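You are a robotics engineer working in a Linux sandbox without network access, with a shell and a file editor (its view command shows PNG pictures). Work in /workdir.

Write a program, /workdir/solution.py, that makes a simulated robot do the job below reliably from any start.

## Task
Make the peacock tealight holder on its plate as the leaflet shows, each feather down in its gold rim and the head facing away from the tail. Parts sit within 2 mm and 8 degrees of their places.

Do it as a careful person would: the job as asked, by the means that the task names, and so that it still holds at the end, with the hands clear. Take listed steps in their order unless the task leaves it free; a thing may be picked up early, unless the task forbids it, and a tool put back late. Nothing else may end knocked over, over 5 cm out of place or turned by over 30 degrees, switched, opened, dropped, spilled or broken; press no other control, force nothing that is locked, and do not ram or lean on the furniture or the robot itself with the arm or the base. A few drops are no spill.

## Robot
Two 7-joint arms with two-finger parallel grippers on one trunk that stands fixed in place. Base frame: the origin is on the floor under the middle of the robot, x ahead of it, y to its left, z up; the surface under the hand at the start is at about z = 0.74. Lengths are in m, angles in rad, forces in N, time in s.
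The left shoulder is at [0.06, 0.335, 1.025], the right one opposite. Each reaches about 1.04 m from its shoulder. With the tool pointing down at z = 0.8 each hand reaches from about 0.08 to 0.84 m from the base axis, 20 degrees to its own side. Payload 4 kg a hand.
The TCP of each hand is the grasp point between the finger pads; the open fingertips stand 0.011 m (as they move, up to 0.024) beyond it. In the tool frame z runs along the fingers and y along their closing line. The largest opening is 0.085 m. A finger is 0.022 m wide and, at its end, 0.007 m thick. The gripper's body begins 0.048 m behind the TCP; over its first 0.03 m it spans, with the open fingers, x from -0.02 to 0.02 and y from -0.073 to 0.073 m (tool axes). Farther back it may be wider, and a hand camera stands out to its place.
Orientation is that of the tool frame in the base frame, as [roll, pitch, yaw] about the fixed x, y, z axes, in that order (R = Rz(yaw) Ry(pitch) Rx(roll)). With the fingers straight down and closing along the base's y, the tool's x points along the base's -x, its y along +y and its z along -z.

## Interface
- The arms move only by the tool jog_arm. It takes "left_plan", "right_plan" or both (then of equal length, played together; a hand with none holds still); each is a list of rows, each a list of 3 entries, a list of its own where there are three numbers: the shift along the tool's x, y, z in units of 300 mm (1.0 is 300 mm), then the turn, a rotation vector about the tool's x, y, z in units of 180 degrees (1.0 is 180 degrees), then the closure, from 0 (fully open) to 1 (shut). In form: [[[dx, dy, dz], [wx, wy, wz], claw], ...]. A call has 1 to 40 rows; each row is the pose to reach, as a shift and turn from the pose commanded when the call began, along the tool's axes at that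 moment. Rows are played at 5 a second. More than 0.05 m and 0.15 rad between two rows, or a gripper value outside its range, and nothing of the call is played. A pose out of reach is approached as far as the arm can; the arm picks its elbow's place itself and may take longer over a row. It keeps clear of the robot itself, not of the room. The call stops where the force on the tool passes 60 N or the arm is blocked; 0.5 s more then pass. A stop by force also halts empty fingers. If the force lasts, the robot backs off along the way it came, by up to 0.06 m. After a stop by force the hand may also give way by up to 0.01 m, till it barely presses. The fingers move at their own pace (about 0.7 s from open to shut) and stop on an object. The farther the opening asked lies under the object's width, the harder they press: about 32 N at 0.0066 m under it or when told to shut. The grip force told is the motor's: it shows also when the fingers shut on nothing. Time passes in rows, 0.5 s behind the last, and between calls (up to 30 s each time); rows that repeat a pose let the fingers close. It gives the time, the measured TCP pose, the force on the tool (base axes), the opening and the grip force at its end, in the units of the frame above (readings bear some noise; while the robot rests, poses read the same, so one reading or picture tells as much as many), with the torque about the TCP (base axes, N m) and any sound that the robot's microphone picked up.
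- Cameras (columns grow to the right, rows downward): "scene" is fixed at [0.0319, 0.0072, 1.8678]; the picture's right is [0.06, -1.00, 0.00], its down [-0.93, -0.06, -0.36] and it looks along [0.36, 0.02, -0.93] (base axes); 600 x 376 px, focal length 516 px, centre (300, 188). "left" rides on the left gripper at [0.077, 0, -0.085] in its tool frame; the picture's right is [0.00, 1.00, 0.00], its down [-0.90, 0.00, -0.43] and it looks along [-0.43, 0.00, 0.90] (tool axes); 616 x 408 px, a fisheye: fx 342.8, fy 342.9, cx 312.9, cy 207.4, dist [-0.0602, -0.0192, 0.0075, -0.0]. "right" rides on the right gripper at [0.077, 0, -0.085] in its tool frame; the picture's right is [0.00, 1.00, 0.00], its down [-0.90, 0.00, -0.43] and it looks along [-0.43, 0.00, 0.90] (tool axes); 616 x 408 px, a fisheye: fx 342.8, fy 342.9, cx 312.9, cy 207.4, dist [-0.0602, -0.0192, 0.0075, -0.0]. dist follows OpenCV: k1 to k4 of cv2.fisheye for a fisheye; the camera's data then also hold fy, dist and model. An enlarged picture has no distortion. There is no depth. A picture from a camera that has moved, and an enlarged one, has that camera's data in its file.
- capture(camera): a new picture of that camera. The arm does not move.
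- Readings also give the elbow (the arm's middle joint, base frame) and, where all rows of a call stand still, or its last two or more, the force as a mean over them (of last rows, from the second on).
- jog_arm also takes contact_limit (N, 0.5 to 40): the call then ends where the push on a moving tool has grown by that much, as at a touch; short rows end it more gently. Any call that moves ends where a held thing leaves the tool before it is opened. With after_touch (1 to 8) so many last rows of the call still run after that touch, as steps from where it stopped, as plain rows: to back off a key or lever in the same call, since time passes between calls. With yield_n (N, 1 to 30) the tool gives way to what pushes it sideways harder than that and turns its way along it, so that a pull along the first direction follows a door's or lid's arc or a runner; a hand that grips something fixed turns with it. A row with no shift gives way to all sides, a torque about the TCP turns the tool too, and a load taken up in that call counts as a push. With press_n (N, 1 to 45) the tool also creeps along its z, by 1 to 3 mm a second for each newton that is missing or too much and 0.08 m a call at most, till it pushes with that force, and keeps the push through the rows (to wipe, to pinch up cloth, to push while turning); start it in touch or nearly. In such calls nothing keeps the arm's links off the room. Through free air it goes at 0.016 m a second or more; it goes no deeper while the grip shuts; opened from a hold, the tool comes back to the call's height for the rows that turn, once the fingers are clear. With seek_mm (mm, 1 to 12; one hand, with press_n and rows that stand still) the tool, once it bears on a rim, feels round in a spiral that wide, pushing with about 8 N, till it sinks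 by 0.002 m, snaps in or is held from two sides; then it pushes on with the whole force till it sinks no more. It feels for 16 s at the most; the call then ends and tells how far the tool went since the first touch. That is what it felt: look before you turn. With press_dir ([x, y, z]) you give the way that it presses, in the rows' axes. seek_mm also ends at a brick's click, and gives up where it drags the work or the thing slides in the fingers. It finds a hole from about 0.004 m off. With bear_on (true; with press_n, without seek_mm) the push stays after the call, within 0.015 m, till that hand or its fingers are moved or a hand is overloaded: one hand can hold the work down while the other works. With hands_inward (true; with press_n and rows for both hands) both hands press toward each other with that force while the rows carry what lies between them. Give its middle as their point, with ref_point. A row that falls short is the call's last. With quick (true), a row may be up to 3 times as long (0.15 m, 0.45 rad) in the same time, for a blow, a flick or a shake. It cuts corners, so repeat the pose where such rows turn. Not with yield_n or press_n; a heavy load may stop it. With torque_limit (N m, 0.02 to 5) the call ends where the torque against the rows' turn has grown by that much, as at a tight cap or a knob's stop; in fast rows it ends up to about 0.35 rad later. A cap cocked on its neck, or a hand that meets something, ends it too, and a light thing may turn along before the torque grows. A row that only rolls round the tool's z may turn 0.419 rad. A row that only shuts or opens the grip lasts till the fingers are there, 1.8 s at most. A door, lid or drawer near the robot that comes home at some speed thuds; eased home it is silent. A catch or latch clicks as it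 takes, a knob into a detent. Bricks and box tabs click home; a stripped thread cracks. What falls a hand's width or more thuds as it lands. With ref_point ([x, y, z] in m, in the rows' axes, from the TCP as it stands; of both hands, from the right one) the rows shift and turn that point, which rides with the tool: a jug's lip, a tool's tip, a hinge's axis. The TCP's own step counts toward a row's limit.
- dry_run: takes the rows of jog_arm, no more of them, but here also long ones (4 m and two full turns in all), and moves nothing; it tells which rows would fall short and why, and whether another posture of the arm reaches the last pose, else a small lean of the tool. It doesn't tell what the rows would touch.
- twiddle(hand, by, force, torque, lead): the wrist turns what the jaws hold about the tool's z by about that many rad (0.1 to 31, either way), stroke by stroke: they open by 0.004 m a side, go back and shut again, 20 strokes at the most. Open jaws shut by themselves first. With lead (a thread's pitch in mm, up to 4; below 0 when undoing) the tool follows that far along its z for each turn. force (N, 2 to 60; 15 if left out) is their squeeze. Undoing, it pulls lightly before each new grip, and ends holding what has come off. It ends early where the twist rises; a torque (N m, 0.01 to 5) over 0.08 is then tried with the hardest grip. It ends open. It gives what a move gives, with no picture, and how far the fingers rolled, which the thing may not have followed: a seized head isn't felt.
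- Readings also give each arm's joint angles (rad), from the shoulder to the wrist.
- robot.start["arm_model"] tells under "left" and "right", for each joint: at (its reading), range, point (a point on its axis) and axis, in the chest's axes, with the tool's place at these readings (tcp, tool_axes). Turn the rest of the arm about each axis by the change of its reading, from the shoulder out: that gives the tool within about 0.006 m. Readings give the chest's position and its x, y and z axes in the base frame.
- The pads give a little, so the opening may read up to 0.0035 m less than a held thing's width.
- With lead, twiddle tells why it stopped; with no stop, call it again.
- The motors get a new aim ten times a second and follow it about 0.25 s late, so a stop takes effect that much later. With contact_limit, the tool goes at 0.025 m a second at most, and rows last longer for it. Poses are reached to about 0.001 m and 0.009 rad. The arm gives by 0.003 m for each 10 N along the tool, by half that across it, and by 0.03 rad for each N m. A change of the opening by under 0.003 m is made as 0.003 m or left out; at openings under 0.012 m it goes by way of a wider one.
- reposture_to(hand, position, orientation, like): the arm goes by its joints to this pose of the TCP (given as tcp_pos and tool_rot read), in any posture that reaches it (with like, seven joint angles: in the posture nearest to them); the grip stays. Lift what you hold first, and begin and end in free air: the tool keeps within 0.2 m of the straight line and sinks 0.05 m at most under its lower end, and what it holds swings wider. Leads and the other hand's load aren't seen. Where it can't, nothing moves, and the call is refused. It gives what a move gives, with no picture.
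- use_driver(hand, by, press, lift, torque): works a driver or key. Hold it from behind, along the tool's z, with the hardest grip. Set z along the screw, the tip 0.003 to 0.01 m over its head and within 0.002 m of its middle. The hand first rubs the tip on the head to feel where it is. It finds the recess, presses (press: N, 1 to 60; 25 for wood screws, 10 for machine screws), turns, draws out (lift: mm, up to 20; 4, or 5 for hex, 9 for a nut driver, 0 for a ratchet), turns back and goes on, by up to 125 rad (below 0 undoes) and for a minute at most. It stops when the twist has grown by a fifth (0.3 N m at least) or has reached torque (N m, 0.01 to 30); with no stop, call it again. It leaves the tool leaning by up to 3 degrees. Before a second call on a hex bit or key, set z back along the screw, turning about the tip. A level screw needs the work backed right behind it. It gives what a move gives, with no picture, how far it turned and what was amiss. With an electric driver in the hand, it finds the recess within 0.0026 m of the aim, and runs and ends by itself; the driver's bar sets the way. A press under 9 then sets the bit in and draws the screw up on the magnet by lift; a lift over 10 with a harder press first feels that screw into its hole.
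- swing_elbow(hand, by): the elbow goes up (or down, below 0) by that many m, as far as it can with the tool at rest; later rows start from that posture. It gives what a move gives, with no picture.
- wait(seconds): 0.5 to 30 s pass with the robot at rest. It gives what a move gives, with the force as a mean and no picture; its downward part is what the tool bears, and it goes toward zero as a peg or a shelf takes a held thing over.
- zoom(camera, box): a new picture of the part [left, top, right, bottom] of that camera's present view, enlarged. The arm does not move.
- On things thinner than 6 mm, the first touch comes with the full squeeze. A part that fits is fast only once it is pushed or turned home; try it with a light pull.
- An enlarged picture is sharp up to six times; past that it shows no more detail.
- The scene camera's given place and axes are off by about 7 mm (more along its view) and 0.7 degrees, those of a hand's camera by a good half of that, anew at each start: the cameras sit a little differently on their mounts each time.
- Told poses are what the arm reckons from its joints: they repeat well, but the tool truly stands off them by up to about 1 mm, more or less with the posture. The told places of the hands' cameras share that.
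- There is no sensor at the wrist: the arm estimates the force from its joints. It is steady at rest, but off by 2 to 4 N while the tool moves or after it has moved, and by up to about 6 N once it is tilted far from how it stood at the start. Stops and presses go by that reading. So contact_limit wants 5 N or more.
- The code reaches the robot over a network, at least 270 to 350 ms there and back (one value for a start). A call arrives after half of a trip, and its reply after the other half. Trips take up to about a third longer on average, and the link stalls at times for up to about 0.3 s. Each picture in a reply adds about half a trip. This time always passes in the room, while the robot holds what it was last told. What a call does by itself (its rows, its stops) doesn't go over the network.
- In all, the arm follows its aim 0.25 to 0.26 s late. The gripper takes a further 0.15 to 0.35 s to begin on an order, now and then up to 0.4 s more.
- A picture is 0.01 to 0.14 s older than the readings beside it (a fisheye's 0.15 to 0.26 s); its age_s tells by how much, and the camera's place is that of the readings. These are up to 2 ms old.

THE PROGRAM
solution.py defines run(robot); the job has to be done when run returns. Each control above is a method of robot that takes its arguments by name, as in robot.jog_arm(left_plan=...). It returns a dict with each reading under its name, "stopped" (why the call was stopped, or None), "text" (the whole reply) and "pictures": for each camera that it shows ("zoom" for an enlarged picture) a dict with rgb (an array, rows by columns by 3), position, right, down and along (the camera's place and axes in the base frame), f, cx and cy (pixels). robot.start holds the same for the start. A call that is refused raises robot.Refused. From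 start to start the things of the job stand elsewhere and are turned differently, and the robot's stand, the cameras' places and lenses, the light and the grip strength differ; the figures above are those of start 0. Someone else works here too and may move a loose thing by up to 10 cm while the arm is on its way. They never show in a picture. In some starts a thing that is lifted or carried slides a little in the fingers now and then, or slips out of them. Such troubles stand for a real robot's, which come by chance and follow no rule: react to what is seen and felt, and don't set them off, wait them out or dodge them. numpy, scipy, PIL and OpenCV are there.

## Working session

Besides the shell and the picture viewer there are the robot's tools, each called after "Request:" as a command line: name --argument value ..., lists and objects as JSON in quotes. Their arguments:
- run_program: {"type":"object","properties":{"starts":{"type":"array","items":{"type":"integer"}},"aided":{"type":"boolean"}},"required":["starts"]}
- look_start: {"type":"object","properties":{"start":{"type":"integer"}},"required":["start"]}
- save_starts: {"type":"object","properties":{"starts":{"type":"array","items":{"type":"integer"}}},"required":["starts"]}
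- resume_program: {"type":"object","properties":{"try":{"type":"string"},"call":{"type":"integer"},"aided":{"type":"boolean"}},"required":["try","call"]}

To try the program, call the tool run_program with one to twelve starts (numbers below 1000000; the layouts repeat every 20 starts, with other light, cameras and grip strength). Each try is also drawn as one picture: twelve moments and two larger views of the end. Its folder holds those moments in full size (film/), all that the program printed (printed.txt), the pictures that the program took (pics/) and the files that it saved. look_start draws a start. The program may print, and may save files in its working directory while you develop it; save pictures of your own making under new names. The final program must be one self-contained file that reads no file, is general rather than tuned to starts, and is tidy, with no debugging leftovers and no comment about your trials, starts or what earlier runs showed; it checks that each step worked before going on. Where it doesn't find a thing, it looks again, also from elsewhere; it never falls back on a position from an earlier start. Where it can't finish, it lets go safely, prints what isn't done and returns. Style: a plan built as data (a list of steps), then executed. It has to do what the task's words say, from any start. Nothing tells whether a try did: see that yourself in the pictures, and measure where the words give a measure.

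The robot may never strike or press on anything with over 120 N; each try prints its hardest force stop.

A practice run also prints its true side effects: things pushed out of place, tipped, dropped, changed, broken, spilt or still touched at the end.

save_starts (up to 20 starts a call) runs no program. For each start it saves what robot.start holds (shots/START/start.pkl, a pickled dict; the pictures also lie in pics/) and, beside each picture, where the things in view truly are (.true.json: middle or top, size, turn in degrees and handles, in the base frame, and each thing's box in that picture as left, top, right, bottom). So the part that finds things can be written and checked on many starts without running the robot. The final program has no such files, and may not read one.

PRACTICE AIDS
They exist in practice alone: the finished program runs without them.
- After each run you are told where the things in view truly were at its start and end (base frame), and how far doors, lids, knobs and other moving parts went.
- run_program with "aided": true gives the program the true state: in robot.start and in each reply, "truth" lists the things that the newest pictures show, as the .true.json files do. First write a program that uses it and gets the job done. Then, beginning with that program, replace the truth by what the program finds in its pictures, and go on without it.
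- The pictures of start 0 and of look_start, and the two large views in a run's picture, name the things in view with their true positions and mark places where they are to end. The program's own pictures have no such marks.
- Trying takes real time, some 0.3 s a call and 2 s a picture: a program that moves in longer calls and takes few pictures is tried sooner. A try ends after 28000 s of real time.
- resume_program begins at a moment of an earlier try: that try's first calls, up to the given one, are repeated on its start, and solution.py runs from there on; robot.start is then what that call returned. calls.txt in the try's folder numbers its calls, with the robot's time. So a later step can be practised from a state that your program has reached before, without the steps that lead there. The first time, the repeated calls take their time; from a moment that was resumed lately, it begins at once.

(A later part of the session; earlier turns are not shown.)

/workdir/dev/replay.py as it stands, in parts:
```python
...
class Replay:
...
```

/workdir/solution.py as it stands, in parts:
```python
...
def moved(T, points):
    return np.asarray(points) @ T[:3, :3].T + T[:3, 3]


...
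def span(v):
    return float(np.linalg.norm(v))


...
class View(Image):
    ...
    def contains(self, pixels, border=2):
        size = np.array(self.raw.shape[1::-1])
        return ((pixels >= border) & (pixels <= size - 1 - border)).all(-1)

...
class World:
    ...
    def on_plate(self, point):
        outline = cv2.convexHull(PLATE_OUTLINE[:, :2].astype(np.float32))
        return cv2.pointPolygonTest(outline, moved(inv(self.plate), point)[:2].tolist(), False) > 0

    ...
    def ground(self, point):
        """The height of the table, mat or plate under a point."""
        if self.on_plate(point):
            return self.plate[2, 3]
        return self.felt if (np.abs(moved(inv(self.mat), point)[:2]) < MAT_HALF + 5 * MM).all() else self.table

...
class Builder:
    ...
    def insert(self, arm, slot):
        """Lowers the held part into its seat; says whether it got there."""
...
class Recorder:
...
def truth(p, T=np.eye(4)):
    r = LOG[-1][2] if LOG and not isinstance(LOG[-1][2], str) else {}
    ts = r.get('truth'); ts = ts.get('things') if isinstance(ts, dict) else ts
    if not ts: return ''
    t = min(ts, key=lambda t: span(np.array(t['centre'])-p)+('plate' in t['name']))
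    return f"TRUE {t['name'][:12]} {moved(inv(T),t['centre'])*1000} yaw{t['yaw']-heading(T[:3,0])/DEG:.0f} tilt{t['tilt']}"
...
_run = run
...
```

```bash
cd /workdir && cat src/50_world.py src/35_fit.py
```

```text
# ---------------------------------------------------------------- what is on the table

MAT_HALF = np.array([0.150, 0.350])
LEAFLET_HALF, LEAFLET_LENGTH, LEAFLET_LEAN = 0.21, 0.305, 30 * DEG
LEAFLET = Solid(moved(turn("y", LEAFLET_LEAN), lattice((0,), (-LEAFLET_HALF, LEAFLET_HALF), (0.004, LEAFLET_LENGTH))))
FELT = Solid(lattice(*[(3 * MM - half, half - 3 * MM) for half in MAT_HALF], (0,)))
AREA = (np.array([0.0, -1.0]), np.array([1.15, 0.9]))
WORK_AREA = lattice((0.33, 0.56), (-0.32, 0.22), (0,))
WALL_BEYOND_MAT, TABLE_BEFORE_MAT = 0.28, 0.045
PLATE_COLOURS = ("gold", "white")       # those of the plate's fittings, in the shade and in the glare


@dataclass(eq=False)
class Thing:
    """A loose thing; its pose is known once it has been looked at closely."""
    kind: Kind
    place: np.ndarray
    pose: np.ndarray = None
    distance: float = 0.0       # from how near it has been seen
    sightings: int = 1
    support: float = 0.8        # how well its pose fitted the pictures
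    failures: int = 0


def rectangle(x0, x1, y0, y1):
    return lattice((x0, x1), (y0, y1), (0,))


def match(overhead, evidence, patches, yaws):
    """The level pose at which weighted patches best match the evidence, and the score out of 1."""
    half = int(max(np.linalg.norm(points[:, :2], axis=1).max() for points, _ in patches) / overhead.cell) + 1
    padded = np.pad(evidence * overhead.seen, half).astype(np.float32)
    best = (-1.0, None)
    for yaw in yaws:
        template = np.zeros((2 * half + 1,) * 2, np.float32)
        for points, weight in patches:
            corners = moved(turn("z", yaw), points)[:, :2] / overhead.cell + half
            cv2.fillConvexPoly(template, cv2.convexHull(np.round(corners * 16).astype(np.int32)), weight, shift=4)
        _, score, _, at = cv2.minMaxLoc(cv2.matchTemplate(padded, template / np.abs(template).sum(), cv2.TM_CCORR))
        if score > best[0]:
            best = (score, pose(None, overhead.place(at)) @ turn("z", yaw))
    return best[1], best[0]


def recognise(view, colour, contour, level):
    """The loose thing that a patch of colour may be, or None."""
    hull = cv2.convexHull(contour)
    middle, sides, _ = cv2.minAreaRect((view.on_level(hull[:, 0], level)[:, :2] / MM).astype(np.float32))
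    short, long = np.sort(sides) + view.cell / MM
    inside = cv2.fillConvexPoly(np.zeros(view.raw.shape[:2], np.uint8), hull, 1) > 0
    own = inside & (view.map(colour) > 0.5)
    filled, light = own.sum() / inside.sum(), np.percentile(view.tone[2][own], 30)
    if colour == "gold":
        kind = None if long < 36 or long > 90 or short < 18 else CUP if filled > 0.6 else GOLD_BANGLE
    elif colour == "white":
        kind = TEALIGHT if 28 < long < 50 and short > 18 and filled > 0.7 else None
    elif colour == "purple":
        kind = PURPLE_BANGLE if long > 35 else None
    elif colour == "wood":
        kind = STAND if 18 < long < 38 and short > 14 and filled > 0.7 and light > -0.9 else None
    elif colour == "blue" and (long > 48 or light < -1.5):
        kind = HEAD if 18 < long < 130 else None
    else:
        kind = {"green": GREEN, "teal": TEAL, "blue": BLUE}[colour] if 12 < long < 80 and short > 7 else None
    place = np.r_[np.array(middle) * MM, level]
    return kind and Thing(kind, place, distance=span(place - view.eye))


class Relief:
    """The height of whatever stands on each spot of the table."""
    CELL = 1 * MM

    def __init__(self, table, bodies):
        heights = np.full(np.round((AREA[1] - AREA[0]) / self.CELL).astype(int)[::-1], table, np.float32)
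        for body in sorted(bodies, key=lambda body: body[:, 2].max()):
            corners = np.round((body[:, :2] - AREA[0]) / self.CELL * 16).astype(np.int32)
            cv2.fillConvexPoly(heights, cv2.convexHull(corners), float(body[:, 2].max()), shift=4)
        self.layers = {0: heights}

    def gap(self, points, margin):
        """How far the lowest of the points (last but one axis) stays above the things within a margin of it."""
        cells = round(margin / self.CELL)
        if cells not in self.layers:
            self.layers[cells] = cv2.dilate(self.layers[0], np.ones((2 * cells + 1,) * 2))
        return (points[..., 2] - sample(self.layers[cells], (points[..., :2] - AREA[0]) / self.CELL)).min(-1)


class World:
    """What the cameras have found so far."""

    def __init__(self):
        self.table = TABLE_GUESS
        self.plate = self.mat = self.leaflet = None
        self.things = []
        self.seated = {}        # slot -> pose in the plate's frame

    @property
    def felt(self):
        return self.table + MAT_THICKNESS

    def on_plate(self, point):
        outline = cv2.convexHull(PLATE_OUTLINE[:, :2].astype(np.float32))
        return cv2.pointPolygonTest(outline, moved(inv(self.plate), point)[:2].tolist(), False) > 0

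    def forget(self, thing):
        self.things = [other for other in self.things if other is not thing]

    def add(self, thing):
        """Notes an examined thing in place of the earlier sightings of it."""
        body = cv2.convexHull(self.body_of(thing)[:, :2].astype(np.float32))
        self.things = [other for other in self.things if other.kind.colour != thing.kind.colour
                       or cv2.pointPolygonTest(body, other.place[:2].tolist(), True) < -8 * MM] + [thing]

    def ground(self, point):
        """The height of the table, mat or plate under a point."""
        if self.on_plate(point):
            return self.plate[2, 3]
        return self.felt if (np.abs(moved(inv(self.mat), point)[:2]) < MAT_HALF + 5 * MM).all() else self.table

    def body_of(self, thing):
        if thing.pose is not None:
            return moved(thing.pose, thing.kind.body)
        return thing.place * (1, 1, 0) + circle(thing.kind.radius,
                                                self.ground(thing.place) + np.ptp(thing.kind.body[:, 2]) + 2 * MM)

    def seated_bodies(self, but=None):
        return [moved(self.plate @ T, slot.kind.body) for slot, T in self.seated.items() if slot is not but]

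    def leaflet_body(self):
        foot = rectangle(-0.004, 0.19, -LEAFLET_HALF - 0.004, LEAFLET_HALF + 0.004)
        top = LEAFLET.points[LEAFLET.points[:, 2] > 0.1] * (1, 1.03, 1.03)
        return moved(self.leaflet, np.vstack([foot, top]))

    def relief(self, *without):
        """The obstacles, leaving out some loose things; before the survey, anything may be as tall as the leaflet."""
        if self.plate is None:
            return Relief(self.table + LEAFLET_LENGTH * np.cos(LEAFLET_LEAN), [])
        bodies = [moved(self.mat, rectangle(*(np.outer(MAT_HALF + 1 * MM, (-1, 1)).ravel()))), moved(self.plate, PLATE_OUTLINE)]
        bodies += [moved(self.plate, body) for body in PLATE_FITTINGS] + self.seated_bodies()
        bodies += [self.body_of(thing) for thing in self.things if not any(
            thing is other or thing.pose is None and span((thing.place - other.place)[:2]) < 0.7 * other.kind.radius
            for other in without)]
        bodies += [moved(self.mat, rectangle(-1, 1, -1.5, -MAT_HALF[1] - WALL_BEYOND_MAT) + UP)]
        if self.leaflet is not None:
            side = LEAFLET_HALF + 3 * MM
            for rise in np.arange(0.01, LEAFLET_LENGTH * np.cos(LEAFLET_LEAN) + 0.02, 0.01):
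                strip = rectangle((rise - 0.01) * np.tan(LEAFLET_LEAN) - 6 * MM, 0.2, -side, side)
                bodies.append(moved(self.leaflet, strip + UP * rise))
        return Relief(self.table, bodies)

    def blind(self, view):
        """The pixels in which the table cannot be seen."""
        if self.leaflet is None:
            return view.gripper()
        return view.gripper() | view.cover([self.leaflet_body()], 2)

    def fixtures(self, view, colour, but=None):
        """The pixels where that colour belongs to the plate or to what is already seated on it."""
        bodies = [moved(self.plate @ T, slot.kind.body) for slot, T in self.seated.items()
                  if slot is not but and (slot.kind.colour == colour or colour in PLATE_COLOURS)]
        if colour in PLATE_COLOURS:
            bodies += [moved(self.plate, body) for body in PLATE_FITTINGS]
        if colour == "wood":
            felt = view.cover([moved(self.mat, FELT.points * (0.97, 0.985, 1))])
            return ~felt | view.cover([moved(self.plate, PLATE_OUTLINE * 1.05)])
        return view.cover(bodies, 2.0 * MM / view.cell + 1)

    def find_plate(self, views):
        """Finds the plate roughly, by its red outline; says whether it did."""
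        overhead = Overhead(views, self.blind, *AREA, self.felt + PLATE_THICKNESS, 4 * MM)
        evidence = overhead.map("red") - np.maximum(overhead.map("felt"), overhead.map("wood"))
        plate, score = match(overhead, evidence, [(PLATE_OUTLINE * 1.2, -1.0), (PLATE_OUTLINE, 1.0)], np.arange(0, 360, 4) * DEG)
        if score > 0.35:
            self.plate = plate
        return score > 0.35

    def find_furniture(self, views):
        """Finds the mat and the leaflet."""
        overhead = Overhead(views, View.gripper, *AREA, self.felt, 3 * MM)
        wood, (x, y) = overhead.map("wood"), MAT_HALF
        patches = [(rectangle(-x - 0.03, x + 0.03, -y - 0.03, y + 0.03), -1.0), (rectangle(-x, x, -y, y), 1.0),
                   (rectangle(0.03 - x, x - 0.03, 0.03 - y, y - 0.03), 0.1)]
        mat, score = match(overhead, 1 - 2 * wood, patches, np.arange(-45, 46, 1.5) * DEG)
        if score < 0.4:
            raise Trouble("the mat was not found")
        self.mat = align(FELT, "felt", views, mat, 8 * MM, SLIDING, View.gripper).pose

        on_mat = (np.abs(moved(inv(self.mat), overhead.points)[..., :2]) < MAT_HALF + 3 * MM).all(-1)
        near = np.linalg.norm(overhead.points - self.mat[:3, 3], axis=2) < 0.5
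        evidence = ((1 - wood) * ramp(overhead.tone[2], -0.3, 0.4) - wood) * (near & ~on_mat)
        y = LEAFLET_HALF
        patches = [(rectangle(-0.025, 0.05, -y - 0.06, y + 0.06), -1.0), (rectangle(0, 0.05, -y, y), 1.0)]
        leaflet, score = match(overhead, evidence, patches, heading(self.mat[:3, 0]) + np.arange(-45, 46, 1.5) * DEG)
        if score < 0.45:
            raise Trouble("the leaflet was not found")
        self.leaflet = align(LEAFLET, "paper", views, raised(leaflet, -MAT_THICKNESS), 20 * MM, SLIDING, View.gripper).pose

    def sightings(self, view, colour, but=None):
        """The things of a colour that a view shows whole, each with its contour."""
        blind, found = self.blind(view), []
        edge = cv2.dilate(blind.astype(np.uint8), disc(2)) > 0
        for contour in view.blobs(colour, ~blind & ~self.fixtures(view, colour, but)):
            if not view.contains(contour).all() or sample(edge, contour).mean() > 0.15:
                continue
            rough = view.on_level(contour.mean(0), self.felt)
            if (np.abs(moved(inv(self.mat), rough)[:2]) < MAT_HALF + 0.24).all():
                thing = recognise(view, colour, contour, self.ground(rough) + 7 * MM)
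                found += [(thing, contour)] if thing else []
        return found

    def same(self, view, old, new, contour):
        """Whether a new sighting is of a thing that is already known."""
        slack = 0.015 * new.distance + 3 * MM
        if old.pose is None:
            return span((new.place - old.place)[:2]) < 0.6 * max(old.kind.radius, new.kind.radius) + slack
        outline = cv2.convexHull(view.project(self.body_of(old)).astype(np.float32))
        return cv2.pointPolygonTest(outline, contour.mean(0).tolist(), True) > -slack * view.f / new.distance

    def notice(self, view):
        """Brings the list of loose things up to date with a view."""
        blind = cv2.dilate(self.blind(view).astype(np.uint8), disc(0.02 / view.cell)) > 0
        missed = []
        for thing in self.things:
            rim = view.project(thing.place + circle(thing.kind.radius + 0.015, n=8))
            if span(thing.place - view.eye) < 0.32 and view.contains(rim).all() and not sample(blind, rim).any():
                spot = view.cover([self.body_of(thing)])
                faint = np.maximum(view.map(thing.kind.colour), view.map("white"))[spot].mean() < 0.15      # glare is white
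                if faint or thing.kind is STAND and thing.sightings < 2:
                    missed.append(thing)
        for colour in ("green", "teal", "blue", "purple", "gold", "white", "wood"):
            for new, contour in self.sightings(view, colour):
                twins = [old for old in self.things if old.kind.colour == colour and self.same(view, old, new, contour)]
                if not twins:
                    self.things.append(new)
                    continue
                old = min(twins, key=lambda old: span(new.place - old.place))
                old.sightings += 1
                missed = [thing for thing in missed if thing is not old]
                if old.pose is None and new.distance < old.distance:
                    old.kind, old.place, old.distance = new.kind, new.place, new.distance
        self.things = [thing for thing in self.things if thing not in missed]


# ---------------------------------------------------------------- fitting shapes to pictures

FREE = (0.05, 0.05, 0.05, 1.0, 1.0, 1.0)
SLIDING = (0.02, 0.02, 1e-5, 1e-4, 1e-4, 0.2)
WRIST_PLAY = 0.015      # how far the fingers may truly be rolled from what the arm reckons


@dataclass
class Fit:
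    pose: np.ndarray
    support: float = 0.0        # the share of the expected outline that was found
    expected: int = 0           # how many of its points should have been in view
    information: np.ndarray = None


def find_edges(view, colour, pixels, normals, reach, exact):
    """How far along each normal, in pixels, the colour ends (or any colour changes most), and how sharply.

    With exact, the edge is then set on the steepest change of the picture itself.
    """
    step = 0.75
    width = int(np.clip(reach / 3, 2, 1.4 * MM / view.cell + 2) / step)
    count = int(reach / step) + width + 4
    offsets = np.arange(-count, count + 1) * step
    lines = (pixels[:, None] + normals[:, None] * offsets[:, None]).astype(np.float32)

    def profile(layer):
        return cv2.remap(layer, lines, None, cv2.INTER_LINEAR, borderMode=cv2.BORDER_REPLICATE)

    def peak(values, width):
        sums = np.cumsum(values, 1)
        drop = (2 * sums[:, width:-width] - sums[:, :-2 * width] - sums[:, 2 * width:]) / width
        drop = np.linalg.norm(drop, axis=2) if drop.ndim > 2 else drop
        at = offsets[width:-width] + step / 2
        best = (drop * np.exp(-0.6 * (at / reach) ** 2) * (np.abs(at) <= reach))[:, 1:-1].argmax(1) + 1
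        before, top, after = (drop[np.arange(len(drop)), best + k] for k in (-1, 0, 1))
        return at[best] + step * np.clip((before - after) / np.minimum(2 * (before - 2 * top + after), -1e-6), -1, 1), top

    found, sharpness = peak(profile(view.map(colour)), width)
    if exact:
        rgb = profile(view.rgb)
        inside, outside = (rgb[:, np.abs(offsets - side * 2.5) < 1.6].mean(1) for side in (-1, 1))
        found = peak((rgb * unit(inside - outside)[:, None]).sum(2), 2)[0]
    return found, sharpness


def stiffness_of(give, axes):
    """The spring that holds a pose, from how far it may give along and about the axes."""
    both = np.kron(np.eye(2), axes)
    return both @ np.diag(1 / np.square(give)) @ both.T


def settle(points, normals, levels, T, start, stiffness, slack):
    """Moves T so that its points come onto their planes (normal . x = level); outliers are ignored."""
    for _ in range(5):
        gaps = (moved(T, points) * normals).sum(1) - levels
        local = normals @ T[:3, :3]
        jacobian = np.c_[local, np.cross(points, local)]
        weights = 1 / (1 + (gaps / slack) ** 2) ** 1.5 / (2 * slack) ** 2
        information = (jacobian.T * weights) @ jacobian
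        pull = (jacobian.T * weights) @ gaps + stiffness @ untwist(inv(start) @ T)
        T = T @ twist(-np.linalg.solve(information + stiffness, pull))
    return T, (moved(T, points) * normals).sum(1) - levels, information


def align(model, colour, views, start, reach, give=FREE, blind=None, exact=True, axes=np.eye(3)):
    """Fits a model's outline to the edges in the views, searching within reach of the pose start.

    give is how far the pose may stray along and about the axes; blind(view) masks what is hidden.
    """
    stiffness = stiffness_of(give, start[:3, :3].T @ axes)
    T, finest = start, max(0.4 * MM, 2 * max(view.cell for view in views))
    masks = [blind(view) if blind else None for view in views]
    reaches = [reach] + list(np.geomspace(reach, finest, max(int(np.log(reach / finest) / 0.45), 0) + 2)) + [finest]
    for stage, reach in enumerate(reaches):
        points, normals, levels, expected = [], [], [], 0
        for view, mask in zip(views, masks):
            outline = model.outline(view, T)
            pixels, across = view.across(T, *outline)
            shown = view.contains(pixels, 5) & (True if mask is None else ~sample(mask, pixels))
            if not shown.any():
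                continue
            pixels, across = pixels[shown], across[shown]
            offsets, sharpness = find_edges(view, colour, pixels, across, reach / view.cell,
                                            exact and stage >= len(reaches) - 2)
            edge, clear = pixels + across * offsets[:, None], sharpness > 0.12
            planes = unit(np.cross(view.rays(edge), view.rays(edge + across[:, ::-1] * (1, -1))))[clear]
            points.append(outline[0][shown][clear])
            normals.append(planes)
            levels.append(planes @ view.eye)
            expected += len(pixels)
        if sum(map(len, points)) < 15:
            return Fit(start, 0.0, expected)
        T, gaps, information = settle(np.vstack(points), np.vstack(normals), np.concatenate(levels),
                                      T, start, stiffness, 0.4 * reach)
    return Fit(T, (np.abs(gaps) < 0.75 * finest).sum() / expected, expected, information)


def best_of(fits):
    return max(fits, key=lambda fit: fit.support)


def orientations(form):
    """Rotations spread over all that look different for this form of part."""
    count = 600 if form == "round" else 200
    z = 1 - 2 * np.arange(count) / count
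    around = np.arange(count) * 2.39996
    ups = np.c_[np.sqrt(1 - z ** 2) * np.cos(around), np.sqrt(1 - z ** 2) * np.sin(around), z]
    tilts = [rotation_onto(UP, up) for up in ups if form == "head" or up[2] > -0.05]
    yaws = [0.0] if form == "round" else np.arange(0, 360, 15) * DEG
    return np.array([tilt @ spin(UP * yaw) for tilt in tilts for yaw in yaws], np.float32)


ORIENTATIONS = {form: orientations(form) for form in ("feather", "round", "head")}


def poses_within(kind, views, contours):
    """The poses, best first, in which the part fills the hulls of its patches in two or more views."""
    normals, levels = [], []
    directions = circle(1.0, n=28)[:, :2]
    for view, contour in zip(views, contours):
        edge = directions * ((contour @ directions.T).max(0)[:, None] + 0.5)
        planes = unit(np.cross(view.rays(edge), view.rays(edge + directions[:, ::-1] * (1, -1))))
        planes *= np.sign(((view.rays(edge + directions) - view.rays(edge)) * planes).sum(1))[:, None]
        normals.append(planes)
        levels.append(planes @ view.eye)
    normals, levels = np.vstack(normals), np.concatenate(levels)
    points, rotations = kind.shape.points, ORIENTATIONS[kind.form]
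    corners = points[ConvexHull(points, qhull_options="QJ").vertices].astype(np.float32)
    turned = normals.astype(np.float32) @ rotations
    room = levels - np.concatenate([(chunk @ corners.T).max(2) for chunk in np.array_split(turned, 24)])
    places = room @ np.linalg.pinv(normals).T
    misfit = np.abs(room - places @ normals.T).mean(1)
    results, damping = [], stiffness_of([0.02] * 3 + [0.2] * 3, np.eye(3))
    for _ in range(6):
        best = misfit.argmin()
        T = pose(Rotation.from_matrix(rotations[best]).as_matrix(), places[best])
        for slack in (3, 2, 1.5, 1, 1, 0.7):
            touching = corners[(normals @ T[:3, :3] @ corners.T).argmax(1)].astype(float)
            T, gaps, _ = settle(touching, normals, levels, T, T, damping, slack * MM)
        results.append((float(np.minimum(np.abs(gaps), 3 * MM).mean()), T))
        misfit[(rotations * rotations[best]).sum((1, 2)) > 1 + 2 * np.cos(35 * DEG)] = np.inf
    return sorted(results, key=lambda result: result[0])


def poses_covering(kind, views, evidence, near):
    """The poses near a point, best first, in which a round part's silhouette best covers each view's evidence for it."""
    def coarse(view, layer):
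        scale = view.cell / (1.2 * MM)
        return cv2.resize(layer.astype(np.float32), None, fx=scale, fy=scale, interpolation=cv2.INTER_AREA)

    steps, results = np.arange(-40, 41, 2) * MM, []
    shifts, layers = lattice(steps, steps, np.arange(-8, 9, 2) * MM), list(map(coarse, views, evidence))
    for rise, rotation in product((-18 * MM, 0, 18 * MM), ORIENTATIONS["round"][::3]):
        middle = near + UP * rise
        T, scores = pose(rotation, middle) @ shift(*-kind.middle), 0
        for view, layer in zip(views, layers):
            inside = coarse(view, view.cover([moved(T, piece) for piece in kind.shape.pieces]))
            band = cv2.dilate(inside, disc(3)) - inside
            pixels = view.project(middle + shifts) * view.cell / (1.2 * MM)
            anchor = np.clip(pixels[len(pixels) // 2], 0, np.array(layer.shape[::-1]) - 1).astype(int)
            template = inside / (inside.sum() + 1) - band / (band.sum() + 1)
            response = cv2.filter2D(layer, -1, template, anchor=anchor.tolist(), borderType=cv2.BORDER_CONSTANT)
            scores = scores + sample(response, pixels - 0.5)
        results.append((float(scores.max()), shift(*shifts[scores.argmax()]) @ T))
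    return [T for _, T in sorted(results, key=lambda result: -result[0])]


def calibrate(lens, plate_views, finger_view, plate):
    """Finds the camera's mount from views of the plate and of the fingers; returns the plate's pose and the misfit."""
    offsets = sorted(lattice(*[np.arange(-2, 3) * 7 * MM] * 3), key=span)

    def sighting(model, colour, view, start, reach, play=0.001, **options):
        """The model's pose in the camera's frame, and the weight that it deserves if it may be turned by play about its z."""
        fit = Fit(start)
        for offset in offsets:
            if fit.support < 0.85:
                fit = best_of([fit, align(model, colour, [view], start @ shift(*offset), reach, **options)])
        if fit.support < 0.65:
            raise Trouble("the plate or the fingers were not seen clearly")
        covariance = np.linalg.inv(6 * fit.information + np.eye(6)) + np.diag(np.square([0.3 * MM] * 3 + [0.001, 0.001, play]))
        return inv(view.camera) @ fit.pose, np.linalg.cholesky(np.linalg.inv(covariance)).T

    def unpack(x):
        return twist(x[:6]), plate @ shift(*x[6:9]) @ turn("z", x[9])

    def residuals(x):
        mount, place = unpack(x)
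        return np.concatenate([weight @ untwist(inv(place) @ told @ mount @ seen) for told, seen, weight in plates]
                              + [weight @ untwist(CAMERA @ mount @ seen) for seen, weight in pads] + [x[:6] / 0.008])

    for reach, finger_views in ((7 * MM, []), (3.5 * MM, [finger_view]), (2 * MM, [finger_view])):
        plates = [(view.told, *sighting(PLATE_EDGES, "shine", view, plate, reach, blind=View.gripper, exact=False))
                  for view in plate_views]
        pads = [sighting(pad_edges(view.opening), "dark", view, view.tool, reach, WRIST_PLAY, give=[0.01] * 6)
                for view in finger_views]
        solution = least_squares(residuals, np.zeros(10), x_scale=1e-3)
        lens.mount, plate = unpack(solution.x)
    return plate, float(np.abs(solution.fun).max())
```

```bash
cd /workdir/dev && sed -n 1,27p ../runs/054_start313/trace.txt | cut -c1-220; sed -n 292,326p ../runs/054_start313/trace.txt | cut -c1-240; cat at2.py; python at2.py 054_start313 48 55 500 3; cat replay.py
```

```text
[  20     76] survey plate [444. -76. 763.   0.   0.   0.] mat [448.1 -71.1 751.   -0.   -0.    0.3] leaflet [ 652.8 -111.9  740.    -0.    -0.    10.2] grey [array([153., 144., 120.]), array([149., 139., 112.])]
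      small green feather [443.9 228.4 758. ] s0.80 n6
      small green feather [408.1 103.9 758. ] s0.80 n6
      small green feather [385.4 158.7 758. ] s0.80 n6
      small green feather [287.9   5.3 747. ] s0.80 n6
      large teal feather [487.1 292.3 747. ] s0.80 n5
      large teal feather [390.8 326.7 747. ] s0.80 n5
      large teal feather [332.1  95.  758. ] s0.80 n6
      large blue feather [531.9 282.8 758. ] s0.80 n5
      large blue feather [542.7  97.9 758. ] s0.80 n6
      large blue feather [456.   87.5 758. ] s0.80 n7
      large teal feather [597.5 179.9 758. ] s0.80 n6
      small green feather [ 305.3 -107.3  758. ] s0.80 n6
      purple bangle [ 292.7 -205.4  747. ] s0.80 n6
      candle cup [ 606.3 -436.1  747. ] s0.80 n5
      tealight [ 578.4 -251.6  758. ] s0.80 n4
      peacock head [ 597.6 -445.6  747. ] s0.80 n1
      purple bangle [ 473.4 -417.3  758. ] s0.80 n3
      gold bangle [ 315.1 -386.1  758. ] s0.80 n4
      peacock head [ 551.4 -388.7  758. ] s0.80 n3
      purple bangle [ 451.2 -418.5  758. ] s0.80 n4
      wooden stand [ 547.9 -369.7  758. ] s0.80 n2 
[  33    115] calibrate [444.4 -75.8 763.8   0.    0.    0. ] misfit 1.8 mount [ 2.  -2.4  8.8  5.9  4.5  4.3] 
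[  47    178] calibrate [444.8 -73.9 762.5   0.    0.    0. ] misfit 2.7 mount [-2.5  0.4  2.4  7.6 -1.8 11.2] 
[  54    194] examine right peacock head [ 597.6 -445.6  747. ] s0.80 n1 -> large blue feather [ 547.6 -392.7  784.7 -133.8  -61.1   80.4] s0.51 n1 mid [ 544.5 -385.8  787.8] TRUE peacock head [ 544. -385.  791.] yaw174 
[  59    202] examine right small green feather [ 305.3 -107.3  758. ] s0.80 n6 -> small green feather [ 305.5 -106.8  751.1    0.    -0.   144.3] s1.00 n1 mid [ 302.5 -104.6  755.7] TRUE purple silk  [ 291. -199.  754.]
[  59    202] choose_grasp right seat w16 gap3.5 lean0 cost-1.8 [  0.    0.   28.7 180.    0.    0. ] tool [ 305.5 -106.8  779.9 -180.    -0.   144.3] 
[ 588   1110] inspect tealight in the cup: True [  0.1   0.6   0.7   2.2   0.2 -11.3] 1.00 1.00 0.18 0.85 0.85 0.84 TRUE tealight [0.2 1.  7.9] yaw-96 tilt0 
[ 588   1110] attempt ==== tealight in the cup True 
[ 605   1156] survey plate [440.  -72.  763.1   0.    0.    0. ] mat [442.7 -76.4 751.1   0.   -0.   -0. ] leaflet [ 648.2 -116.4  740.1   -0.     0.    10. ] grey [array([153., 144., 120.]), array([149., 139., 112.])]
      large blue feather [ 547.6 -392.7  784.7 -133.8  -61.1   80.4] s0.51 n7
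      wooden stand [ 544.9 -360.5  758.1] s0.80 n3
      purple bangle [541.6 -67.9 770.1] s0.80 n2
      purple bangle [500.9   8.  770.1] s0.80 n2 
[ 608   1162] track_plate True s0.96/385 d[ 0.8 -2.1  0.  -0.  -0.   0. ] 
[ 608   1162] refind_plate [444.8 -74.1 763.1  -0.   -0.    0. ] 
[ 626   1222] survey plate [440.  -72.  763.1   0.    0.    0. ] mat [442.6 -75.8 751.1   0.   -0.   -0. ] leaflet [ 647.8 -116.6  740.1   -0.     0.    10. ] grey [array([153., 144., 120.]), array([149., 139., 112.])]
      large blue feather [ 547.6 -392.7  784.7 -133.8  -61.1   80.4] s0.51 n12
      purple bangle [544.  -81.4 770.1] s0.80 n1
      purple bangle [500.3   7.5 770.1] s0.80 n1
      tealight [ 62.7 296.1 747.1] s0.80 n1
      wooden stand [ 544.4 -359.8  758.1] s0.80 n3 
[ 629   1227] track_plate True s0.91/375 d[ 4.3  0.   0.   0.  -0.   0. ] 
[ 629   1227] refind_plate [444.3 -76.  763.1   0.   -0.    0. ] 
[ 630   1227] attempt TROUBLE no peacock head was found
[ 647   1287] survey plate [440.  -72.  763.1   0.    0.    0. ] mat [442.6 -76.3 751.1   0.   -0.   -0.1] leaflet [ 648.  -116.3  740.1   -0.     0.     9.9] grey [array([153., 144., 120.]), array([149., 139., 112.])]
      large blue feather [ 547.6 -392.7  784.7 -133.8  -61.1   80.4] s0.51 n17
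      wooden stand [ 545.  -360.5  758.1] s0.80 n3
      purple bangle [542.7 -67.5 770.1] s0.80 n2
      purple bangle [501.1   8.1 770.1] s0.80 n2 
[ 650   1292] track_plate True s0.96/379 d[ 0.8 -1.9  0.  -0.  -0.   0. ] 
[ 650   1292] refind_plate [444.8 -73.9 763.1  -0.   -0.    0. ] 
[ 668   1353] survey plate [440.  -72.  763.1   0.    0.    0. ] mat [442.5 -76.4 751.1   0.   -0.   -0.1] leaflet [ 648.  -116.4  740.1   -0.     0.    10. ] grey [array([153., 144., 120.]), array([149., 139., 112.])]
      large blue feather [ 547.6 -392.7  784.7 -133.8  -61.1   80.4] s0.51 n22
      purple bangle [500.8   8.4 770.1] s0.80 n2
      purple bangle [542.7 -66.6 770.1] s0.80 n2
      wooden stand [ 544.1 -360.7  758.1] s0.80 n3 
[ 671   1358] track_plate True s0.91/373 d[ 4.2  0.1  0.   0.  -0.   0. ] 
[ 671   1358] refind_plate [444.2 -75.9 763.1   0.   -0.    0. ] 
[ 672   1358] attempt TROUBLE no peacock head was found
[ 689   1418] survey plate [440.  -72.  763.1   0.    0.    0. ] mat [442.8 -76.4 751.1   0.   -0.   -0. ] leaflet [ 648.1 -116.6  740.1   -0.     0.    10. ] grey [array([153., 144., 120.]), array([149., 139., 112.])]
      large blue feather [ 547.6 -392.7  784.7 -133.8  -61.1   80.4] s0.51 n27
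"""at2.py RUN from to [size] [cols]: zoom pictures by call number"""
import sys,cv2,numpy as np
from replay import Replay
r=Replay(sys.argv[1]); a,b=int(sys.argv[2]),int(sys.argv[3]); S=int(sys.argv[4]) if len(sys.argv)>4 else 400; C=int(sys.argv[5]) if len(sys.argv)>5 else 3
ims=[]
for i in r.files:
    if a<=i+1<=b:
        im=cv2.resize(cv2.imread(r.files[i]),(S,S),interpolation=cv2.INTER_AREA); cv2.putText(im,str(i+1),(4,16),0,0.6,(0,255,255),1); ims.append(im)
while len(ims)%C: ims.append(0*ims[0])
cv2.imwrite('/tmp/o.png',np.vstack([np.hstack(ims[i:i+C]) for i in range(0,len(ims),C)]))
"""replay(run, stop): runs the present program on a recorded try's replies."""
import sys, glob, os, pickle, cv2, numpy as np
def build(extra=()):
    src = ''.join(open(f).read() for f in sorted(glob.glob('/workdir/src/*.py'))) + open('/workdir/dev/trace.py').read() + ''.join(open(f).read() for f in extra)
    open('/workdir/dev/_all.py', 'w').write(src + '\nREPLAY = True\n')
    sys.path.insert(0, '/workdir/dev'); import _all
    return _all
class End(BaseException): pass
class Replay:
    class Refused(Exception): pass
    def __init__(s, run, stop=10**9):
        D = pickle.load(open(f'/workdir/runs/{run}/log.pkl', 'rb')); s.start, s.log, s.i, s.stop = D['start'], D['log'], 0, stop
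        files = sorted(glob.glob(f'/workdir/runs/{run}/pics/*_zoom.png'), key=lambda f: int(os.path.basename(f).split('_')[0]))
        s.files = dict(zip([i for i, l in enumerate(s.log) if l[0] == 'zoom'], files))
    def picture(s, i):
        return dict(s.log[i][2]['pictures']['zoom'], rgb=cv2.imread(s.files[i])[..., ::-1].copy())
    def __getattr__(s, name):
        def call(**k):
            if s.i >= min(s.stop, len(s.log)): raise End('end')
            n, kk, r = s.log[s.i]
            if n != name: raise End(f'diverged at {s.i}: {name} for {n}')
            if isinstance(r, str): s.i += 1; raise s.Refused(r)
            if n == 'zoom': r = dict(r, pictures={'zoom': s.picture(s.i)})
            s.i += 1
            return r
        return call
```

View /tmp/o.png

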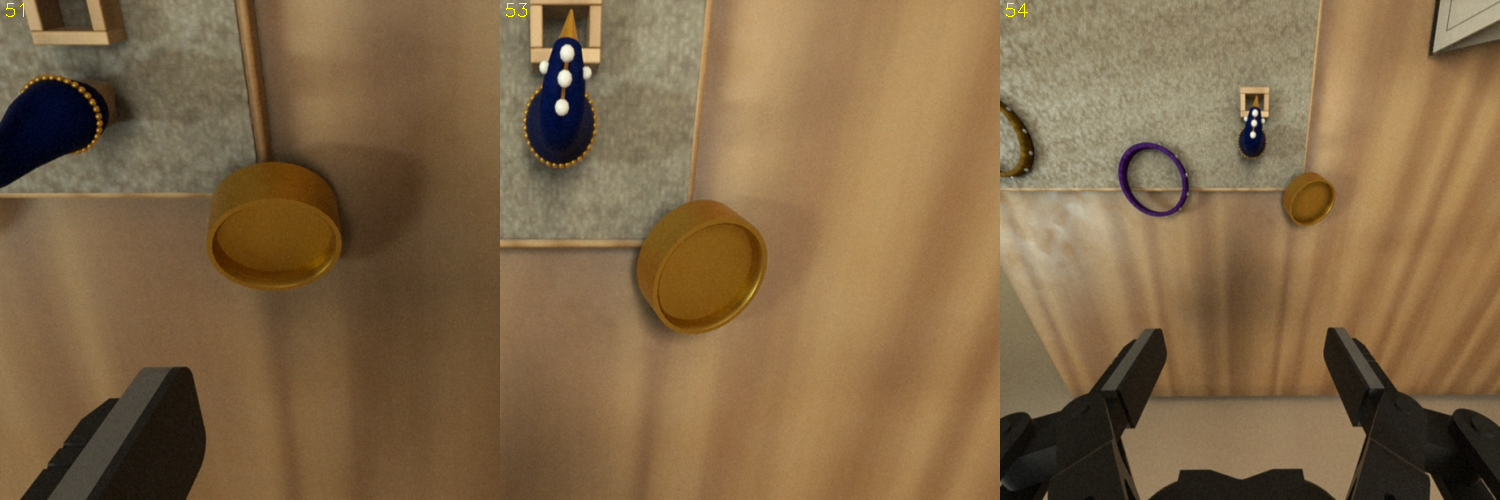

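```bash
cd /workdir/dev && cat t_second.py; cat cases.py | head -40; sed -n 120,189p ../src/30_view.py; ls ../runs | tail -50 | tr '\n' ' '; nproc
```

```text
from replay import *
import sys
import _all as A
np=A.np
_lc = A.Builder.look_closely
last = []
def lc(self, *a, **k):
    v = _lc(self, *a, **k); last[:] = [v]; return v
A.Builder.look_closely = lc
_fp = A.fit_part
_ex = A.Builder.examine
def ex(self, thing):
    had = thing.pose is not None
    n = len(A.LOG)
    first = []
    def lc1(s, *a, **k):
        v = _lc(s, *a, **k)
        if not first and had:
            first.append(1)
            fit = _fp(self.world, thing.kind, v, thing.pose, 3*A.MM)
            fresh = A.identify(self.world, v, thing)
            if fit.support > 0.85*thing.support:
                p = A.moved(fit.pose, thing.kind.middle)
                if fresh is None: print(n, thing.kind.name, f'short {fit.support:.2f} fresh None')
                else:
                    ang = A.angle_between(fit.pose[:3,2], fresh.pose[:3,2])/A.DEG
                    print(n, thing.kind.name, f'short {fit.support:.2f} fresh {fresh.kind.name} {fresh.support:.2f} d {A.span(fresh.place-p)*1000:.1f} axis {min(ang,180-ang):.0f}')
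        return v
    A.Builder.look_closely = lc1
    try: return _ex(self, thing)
    finally: A.Builder.look_closely = _lc
A.Builder.examine = ex
try: A._run(A.Recorder(Replay(sys.argv[1])))
except End as e: print('end', e)
"""cases.py run...: replays a try with its own program and stores every identify call near the plate in runs/X/cases.pkl"""
import sys, importlib.util, pickle; sys.path.insert(0,'/workdir/dev')
from replay import *
def record(run, stop=10**9):
    spec = importlib.util.spec_from_file_location('old', f'/workdir/runs/{run}/solution.py'); M = importlib.util.module_from_spec(spec); sys.modules['old']=M; spec.loader.exec_module(M); M.REPLAY = True
    R = Replay(run, stop); A = []; f = M.identify; pic = R.picture
    R.picture = lambda i: dict(pic(i), index=i)
    def g(w, views, thing, *a):
        r = f(w, views, thing, *a)
        ts = R.log[R.i-1][2].get('truth') or []; ts = ts['things'] if isinstance(ts, dict) else ts
        A.append(dict(run=run, call=R.i, kind=thing.kind.name, place=thing.place, views=[(v.picture['index'], v.lens.mount, v.lens.grey, v.lens.lift, v.opening, v.distance) for v in views],
                      plate=w.plate.copy(), table=w.table, mat=w.mat, leaflet=w.leaflet, seated={str(s): T for s, T in w.seated.items()}, truth=ts,
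                      result=r and (r.kind.name, r.pose, r.support), on_plate=w.on_plate(thing.place)))
        return r
    M.identify = g
    try: M.run(R)
    except End as e: print('replay:', e)
    pickle.dump(A, open(f'/workdir/runs/{run}/cases.pkl', 'wb'))
def load(*runs): return [a for run in runs for a in pickle.load(open(f'/workdir/runs/{run}/cases.pkl', 'rb'))]
def world_of(M, a):
    w = M.World(); w.plate, w.table, w.mat, w.leaflet = a['plate'], a['table'], a['mat'], a['leaflet']
    w.seated = {s: a['seated'][str(s)] for s in M.PLAN if str(s) in a['seated']}
    return w
if __name__ == '__main__':
    for x in sys.argv[1:]:
        run, _, stop = x.partition(':'); record(run, int(stop or 10**9))
        q = moved(inv(self.camera), points)
        return q[..., :2] / np.maximum(q[..., 2:], 0.01) * self.f + self.centre

    def rays(self, pixels):
        flat = (np.asarray(pixels, float) - self.centre) / self.f
        return np.concatenate([flat, np.ones_like(flat[..., :1])], -1) @ self.camera[:3, :3].T

    def on_level(self, pixels, z):
        """Where the rays through these pixels meet the level z."""
        rays = self.rays(pixels)
        return self.eye + rays * (z - self.eye[2]) / np.minimum(rays[..., 2:], -1e-3)

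    def contains(self, pixels, border=2):
        size = np.array(self.raw.shape[1::-1])
        return ((pixels >= border) & (pixels <= size - 1 - border)).all(-1)

    def across(self, T, points, tangents, outward):
        """The pixels of edge points and the edges' outward normals in the picture."""
        pixels = self.project(moved(T, points))
        along = unit(self.project(moved(T, points + 1e-4 * tangents)) - pixels)
        normals = along[:, ::-1] * (1, -1)
        out = self.project(moved(T, points + 1e-4 * unit(outward))) - pixels
        return pixels, normals * np.sign((normals * out).sum(1))[:, None]

    def cover(self, bodies, margin=0):
        """The mask of the pixels that convex bodies cover, grown by a margin in pixels."""
        mask = np.zeros(self.raw.shape[:2], np.uint8)
        for body in bodies:
            hull = cv2.convexHull(np.clip(self.project(body), -3e4, 3e4).astype(np.float32))
            cv2.fillConvexPoly(mask, np.round(hull * 16).astype(np.int32), 1, shift=4)
        return (cv2.dilate(mask, disc(margin)) if margin else mask) > 0

    def gripper(self):
        """The mask of the hand's own fingers."""
        return self.cover([moved(self.tool, body) for body in gripper_bodies(self.opening)], self.f / 70)


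def balanced(views, area):
    """The views with each lens's white balance taken from an area that, but for the plate, is mostly felt."""
    for lens in {view.lens for view in views}:
        felt = [view.raw[view.cover([area]) & ~view.gripper() & (view.map("red") < 0.5)] for view in views if view.lens is lens]
        lens.grey = np.median(np.vstack(felt), 0)
    return [View(view.picture, view.lens, view.opening, view.distance) for view in views]


class Overhead(Image):
    """Views laid flat on one level and seen from above; each spot comes from the nearest camera."""

    def __init__(self, views, blind, low, high, level, cell):
        self.low, self.level = np.array(low, float), level
        x, y = np.meshgrid(*(np.arange(a, b, cell) for a, b in zip(low, high)))
        self.points = np.dstack([x, y, np.full_like(x, level)])
        nearest = np.full(x.shape, np.inf)
        rgb = np.full(self.points.shape, 128, np.float32)
        for view in views:
            pixels = view.project(self.points).astype(np.float32)
            distance = np.linalg.norm(self.points - view.eye, axis=2)
            better = view.contains(pixels) & ~sample(blind(view), pixels) & (distance < nearest)
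            smooth = cv2.GaussianBlur(view.raw * (128 / view.lens.grey).astype(np.float32), (0, 0),
                                      0.4 * max(cell / view.cell, 0.5))
            rgb[better] = cv2.remap(smooth, pixels, None, cv2.INTER_LINEAR)[better]
            nearest[better] = distance[better]
        self.seen = np.isfinite(nearest)
        super().__init__(rgb, cell)

    def place(self, pixels):
        pixels = np.asarray(pixels, float)
        return np.concatenate([pixels * self.cell + self.low, np.full_like(pixels[..., :1], self.level)], -1)


043_start304 043_start306 043_start308 043_start310 043_start311 043_start312 043_start313 043_start315 043_start317 044_start303 045_start303 046_start303 046_start306 046_start313 046_start316 047_start266 047_start271 047_start305 047_start306 047_start313 047_start316 048_start305 048_start325 048_start327 048_start329 048_start330 048_start332 049_start305 050_start305 051_start345 051_start347 051_start349 051_start350 051_start352 051_start357 052_start194 052_start316 052_start329 052_start350 053_start194 053_start313 053_start316 053_start329 053_start350 054_start194 054_start313 054_start316 054_start329 054_start347 054_start350 2
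```

```bash
cd /workdir/dev && cat > t_cut.py <<'EOF'
import sys, importlib.util, pickle; sys.path.insert(0,'/workdir/dev')
from replay import *
run = sys.argv[1]
spec = importlib.util.spec_from_file_location('old', f'/workdir/runs/{run}/solution.py'); M = importlib.util.module_from_spec(spec); sys.modules['old']=M; spec.loader.exec_module(M); M.REPLAY = True
R = Replay(run, 800); f = M.identify; pw = M.poses_within; used = []
def pw2(kind, views, contours):
    used[:] = [all(v.contains(c).all() for v, c in zip(views, contours))]
    return pw(kind, views, contours)
M.poses_within = pw2
def g(w, views, thing):
    r = f(w, views, thing)
    if r:
        low = (M.moved(r.pose, r.kind.body)[:, 2].min() - w.ground(r.place)) * 1000
        if not used[0] or r.support < 0.7 or low > 6:
            print(run, R.i, thing.kind.name, '->', r.kind.name, f's{r.support:.2f} whole {used[0]} off {M.span((r.place-thing.place)[:2])*1000:.0f} low {low:.0f} plate {w.on_plate(r.place)}', M.truth(r.place)[:60], r.place*1000, flush=True)
    else: print(run, R.i, thing.kind.name, '-> None', flush=True)
    return r
M.identify = g
try: M._run(M.Recorder(R))
except End as e: pass
EOF
ls ../runs | grep -E "^(054|051|048)_" | timeout 570 xargs -P 2 -n 1 python t_cut.py 2>&1 | grep -v "^The pea" | cut -c1-220
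```

```text
048_start325 54 peacock head -> peacock head s0.62 whole True off 29 low -3 plate False TRUE peacock head [ 515. -391.  791.] yaw-27 tilt0 [ 515.4 -389.1  789.1]
small green feather in inner rim 1: the small green feather slipped out of the fingers
small green feather in inner rim 1: the small green feather is no longer where it was
048_start305 194 tealight -> None
candle cup in the post: the candle cup is no longer where it was
048_start325 569 candle cup -> candle cup s0.50 whole False off 51 low -16 plate False TRUE candle cup [ 566. -270.  761.] yaw-91 tilt0 [ 566.1 -268.6  759.6]
048_start325 574 tealight -> None
candle cup in the post: the candle cup has moved in the fingers
048_start325 605 tealight -> None
048_start327 55 peacock head -> peacock head s0.66 whole True off 43 low -0 plate False TRUE peacock head [ 574. -388.  780.] yaw14 tilt0 [ 573.9 -385.6  780.3]
small green feather in inner rim 2: the fingers did not close on the small green feather
048_start327 284 tealight -> None
048_start329 419 large teal feather -> large teal feather s0.65 whole True off 2 low -2 plate False TRUE large teal f [533. 404. 746.] yaw-133 tilt0 [533.6 404.3 746.2]
large teal feather in outer rim 5: the large teal feather slipped out of the fingers
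048_start327 664 tealight -> None
gold bangle number 2 on the post: the gold bangle slipped out of the fingers
gold bangle number 2 on the post: the gold bangle slipped out of the fingers
gold bangle number 2 on the post: the gold bangle slipped out of the fingers
small green feather in inner rim 1: the fingers did not close on the small green feather
small green feather in inner rim 5: the fingers did not close on the small green feather
small green feather in inner rim 5: the small green feather slipped out of the fingers
small green feather in inner rim 5: the small green feather slipped out of the fingers
048_start330 284 large teal feather -> large teal feather s0.67 whole True off 7 low -2 plate False TRUE large teal f [352. 131. 757.] yaw-135 tilt0 [354.8 129.7 756. ]
small green feather in inner rim 4: the small green feather slipped out of the fingers
small green feather in inner rim 4: the small green feather slipped out of the fingers
048_start332 342 large teal feather -> large teal feather s0.67 whole True off 2 low -3 plate False TRUE large teal f [311. 222. 746.] yaw162 tilt0 [310.5 221.1 745.4]
large teal feather in outer rim 7: the large teal feather has moved in the fingers
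048_start332 560 purple bangle -> None
large teal feather in outer rim 3: the large teal feather is no longer where it was
048_start330 654 tealight -> None
051_start347 56 peacock head -> peacock head s0.75 whole False off 73 low -0 plate False TRUE peacock head [ 574. -388.  780.] yaw14 tilt0 [ 574.  -386.   780.4]
051_start347 119 small green feather -> small green feather s0.64 whole True off 2 low -2 plate False TRUE small green  [491. 213. 757.] yaw20 tilt0 [491.5 214.6 755.2]
small green feather in inner rim 5: no grasp was found for the small green feather
small green feather in inner rim 5: no grasp was found for the small green feather
051_start347 212 tealight -> tealight s0.51 whole False off 61 low -2 plate False TRUE large teal f [332. 115. 757.] yaw-179 tilt90 [347.1 137.  769.7]
small green feather in inner rim 5: no grasp was found for the small green feather
051_start347 303 large teal feather -> large teal feather s0.69 whole True off 2 low -2 plate False TRUE large teal f [332. 115. 757.] yaw-179 tilt90 [332.2 115.9 755.9]
small green feather in inner rim 1: the small green feather has moved in the fingers
large teal feather in outer rim 5: the large teal feather is no longer where it was
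051_start345 527 gold bangle -> gold bangle s0.67 whole True off 0 low -1 plate False TRUE gold silk ba [ 386. -439.  756.] yaw94 tilt0 [ 385.7 -436.7  755.7]
051_start349 56 peacock head -> peacock head s0.48 whole True off 6 low -1 plate False TRUE peacock head [ 540. -303.  791.] yaw26 tilt0 [ 537.8 -302.9  790.9]
051_start350 55 peacock head -> peacock head s0.66 whole True off 23 low 0 plate False TRUE peacock head [ 524. -387.  780.] yaw64 tilt0 [ 522.2 -386.5  781.4]
tealight in the cup: the tealight slipped out of the fingers
large teal feather in outer rim 3: the large teal feather is no longer where it was
purple bangle number 1 on the post: the purple bangle slipped out of the fingers
purple bangle number 3 on the post: the purple bangle slipped out of the fingers
purple bangle number 3 on the post: the purple bangle has moved in the fingers
purple bangle number 3 on the post: the purple bangle slipped out of the fingers
purple bangle number 3 on the post: the purple bangle slipped out of the fingers
peacock head in its socket: the peacock head has moved in the fingers
051_start357 118 tealight -> None
051_start352 545 purple bangle -> None
051_start357 397 large blue feather -> peacock head s0.68 whole True off 3 low -1 plate False TRUE peacock head [ 496. -498.  780.] yaw75 tilt0 [ 494.7 -496.8  780.4]
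054_start194 55 peacock head -> peacock head s0.76 whole False off 80 low -0 plate False TRUE peacock head [ 555. -423.  791.] yaw5 tilt0 [ 556.3 -422.2  791.4]
051_start357 569 tealight -> None
tealight in the cup: the tealight is no longer where it was
051_start357 607 tealight -> None
051_start357 613 tealight -> None
051_start357 618 tealight -> None
054_start194 345 large teal feather -> large teal feather s0.70 whole True off 2 low -1 plate False TRUE large teal f [428. 276. 746.] yaw-169 tilt0 [428.9 276.3 745.6]
054_start313 53 peacock head -> large blue feather s0.51 whole False off 80 low 19 plate False TRUE peacock head [ 544. -385.  791.] yaw174 tilt0 [ 544.5 -385.8  787.8]
small green feather in inner rim 5: the small green feather is no longer where it was
054_start313 183 small green feather -> None
054_start316 55 peacock head -> large blue feather s0.52 whole False off 84 low 9 plate False TRUE peacock head [ 593. -471.  791.] yaw107 tilt0 [ 591.7 -472.5  778.2]
peacock head in its socket: no peacock head was found
peacock head in its socket: no peacock head was found
peacock head in its socket: no peacock head was found
peacock head in its socket: no peacock head was found
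peacock head in its socket: no peacock head was found
```

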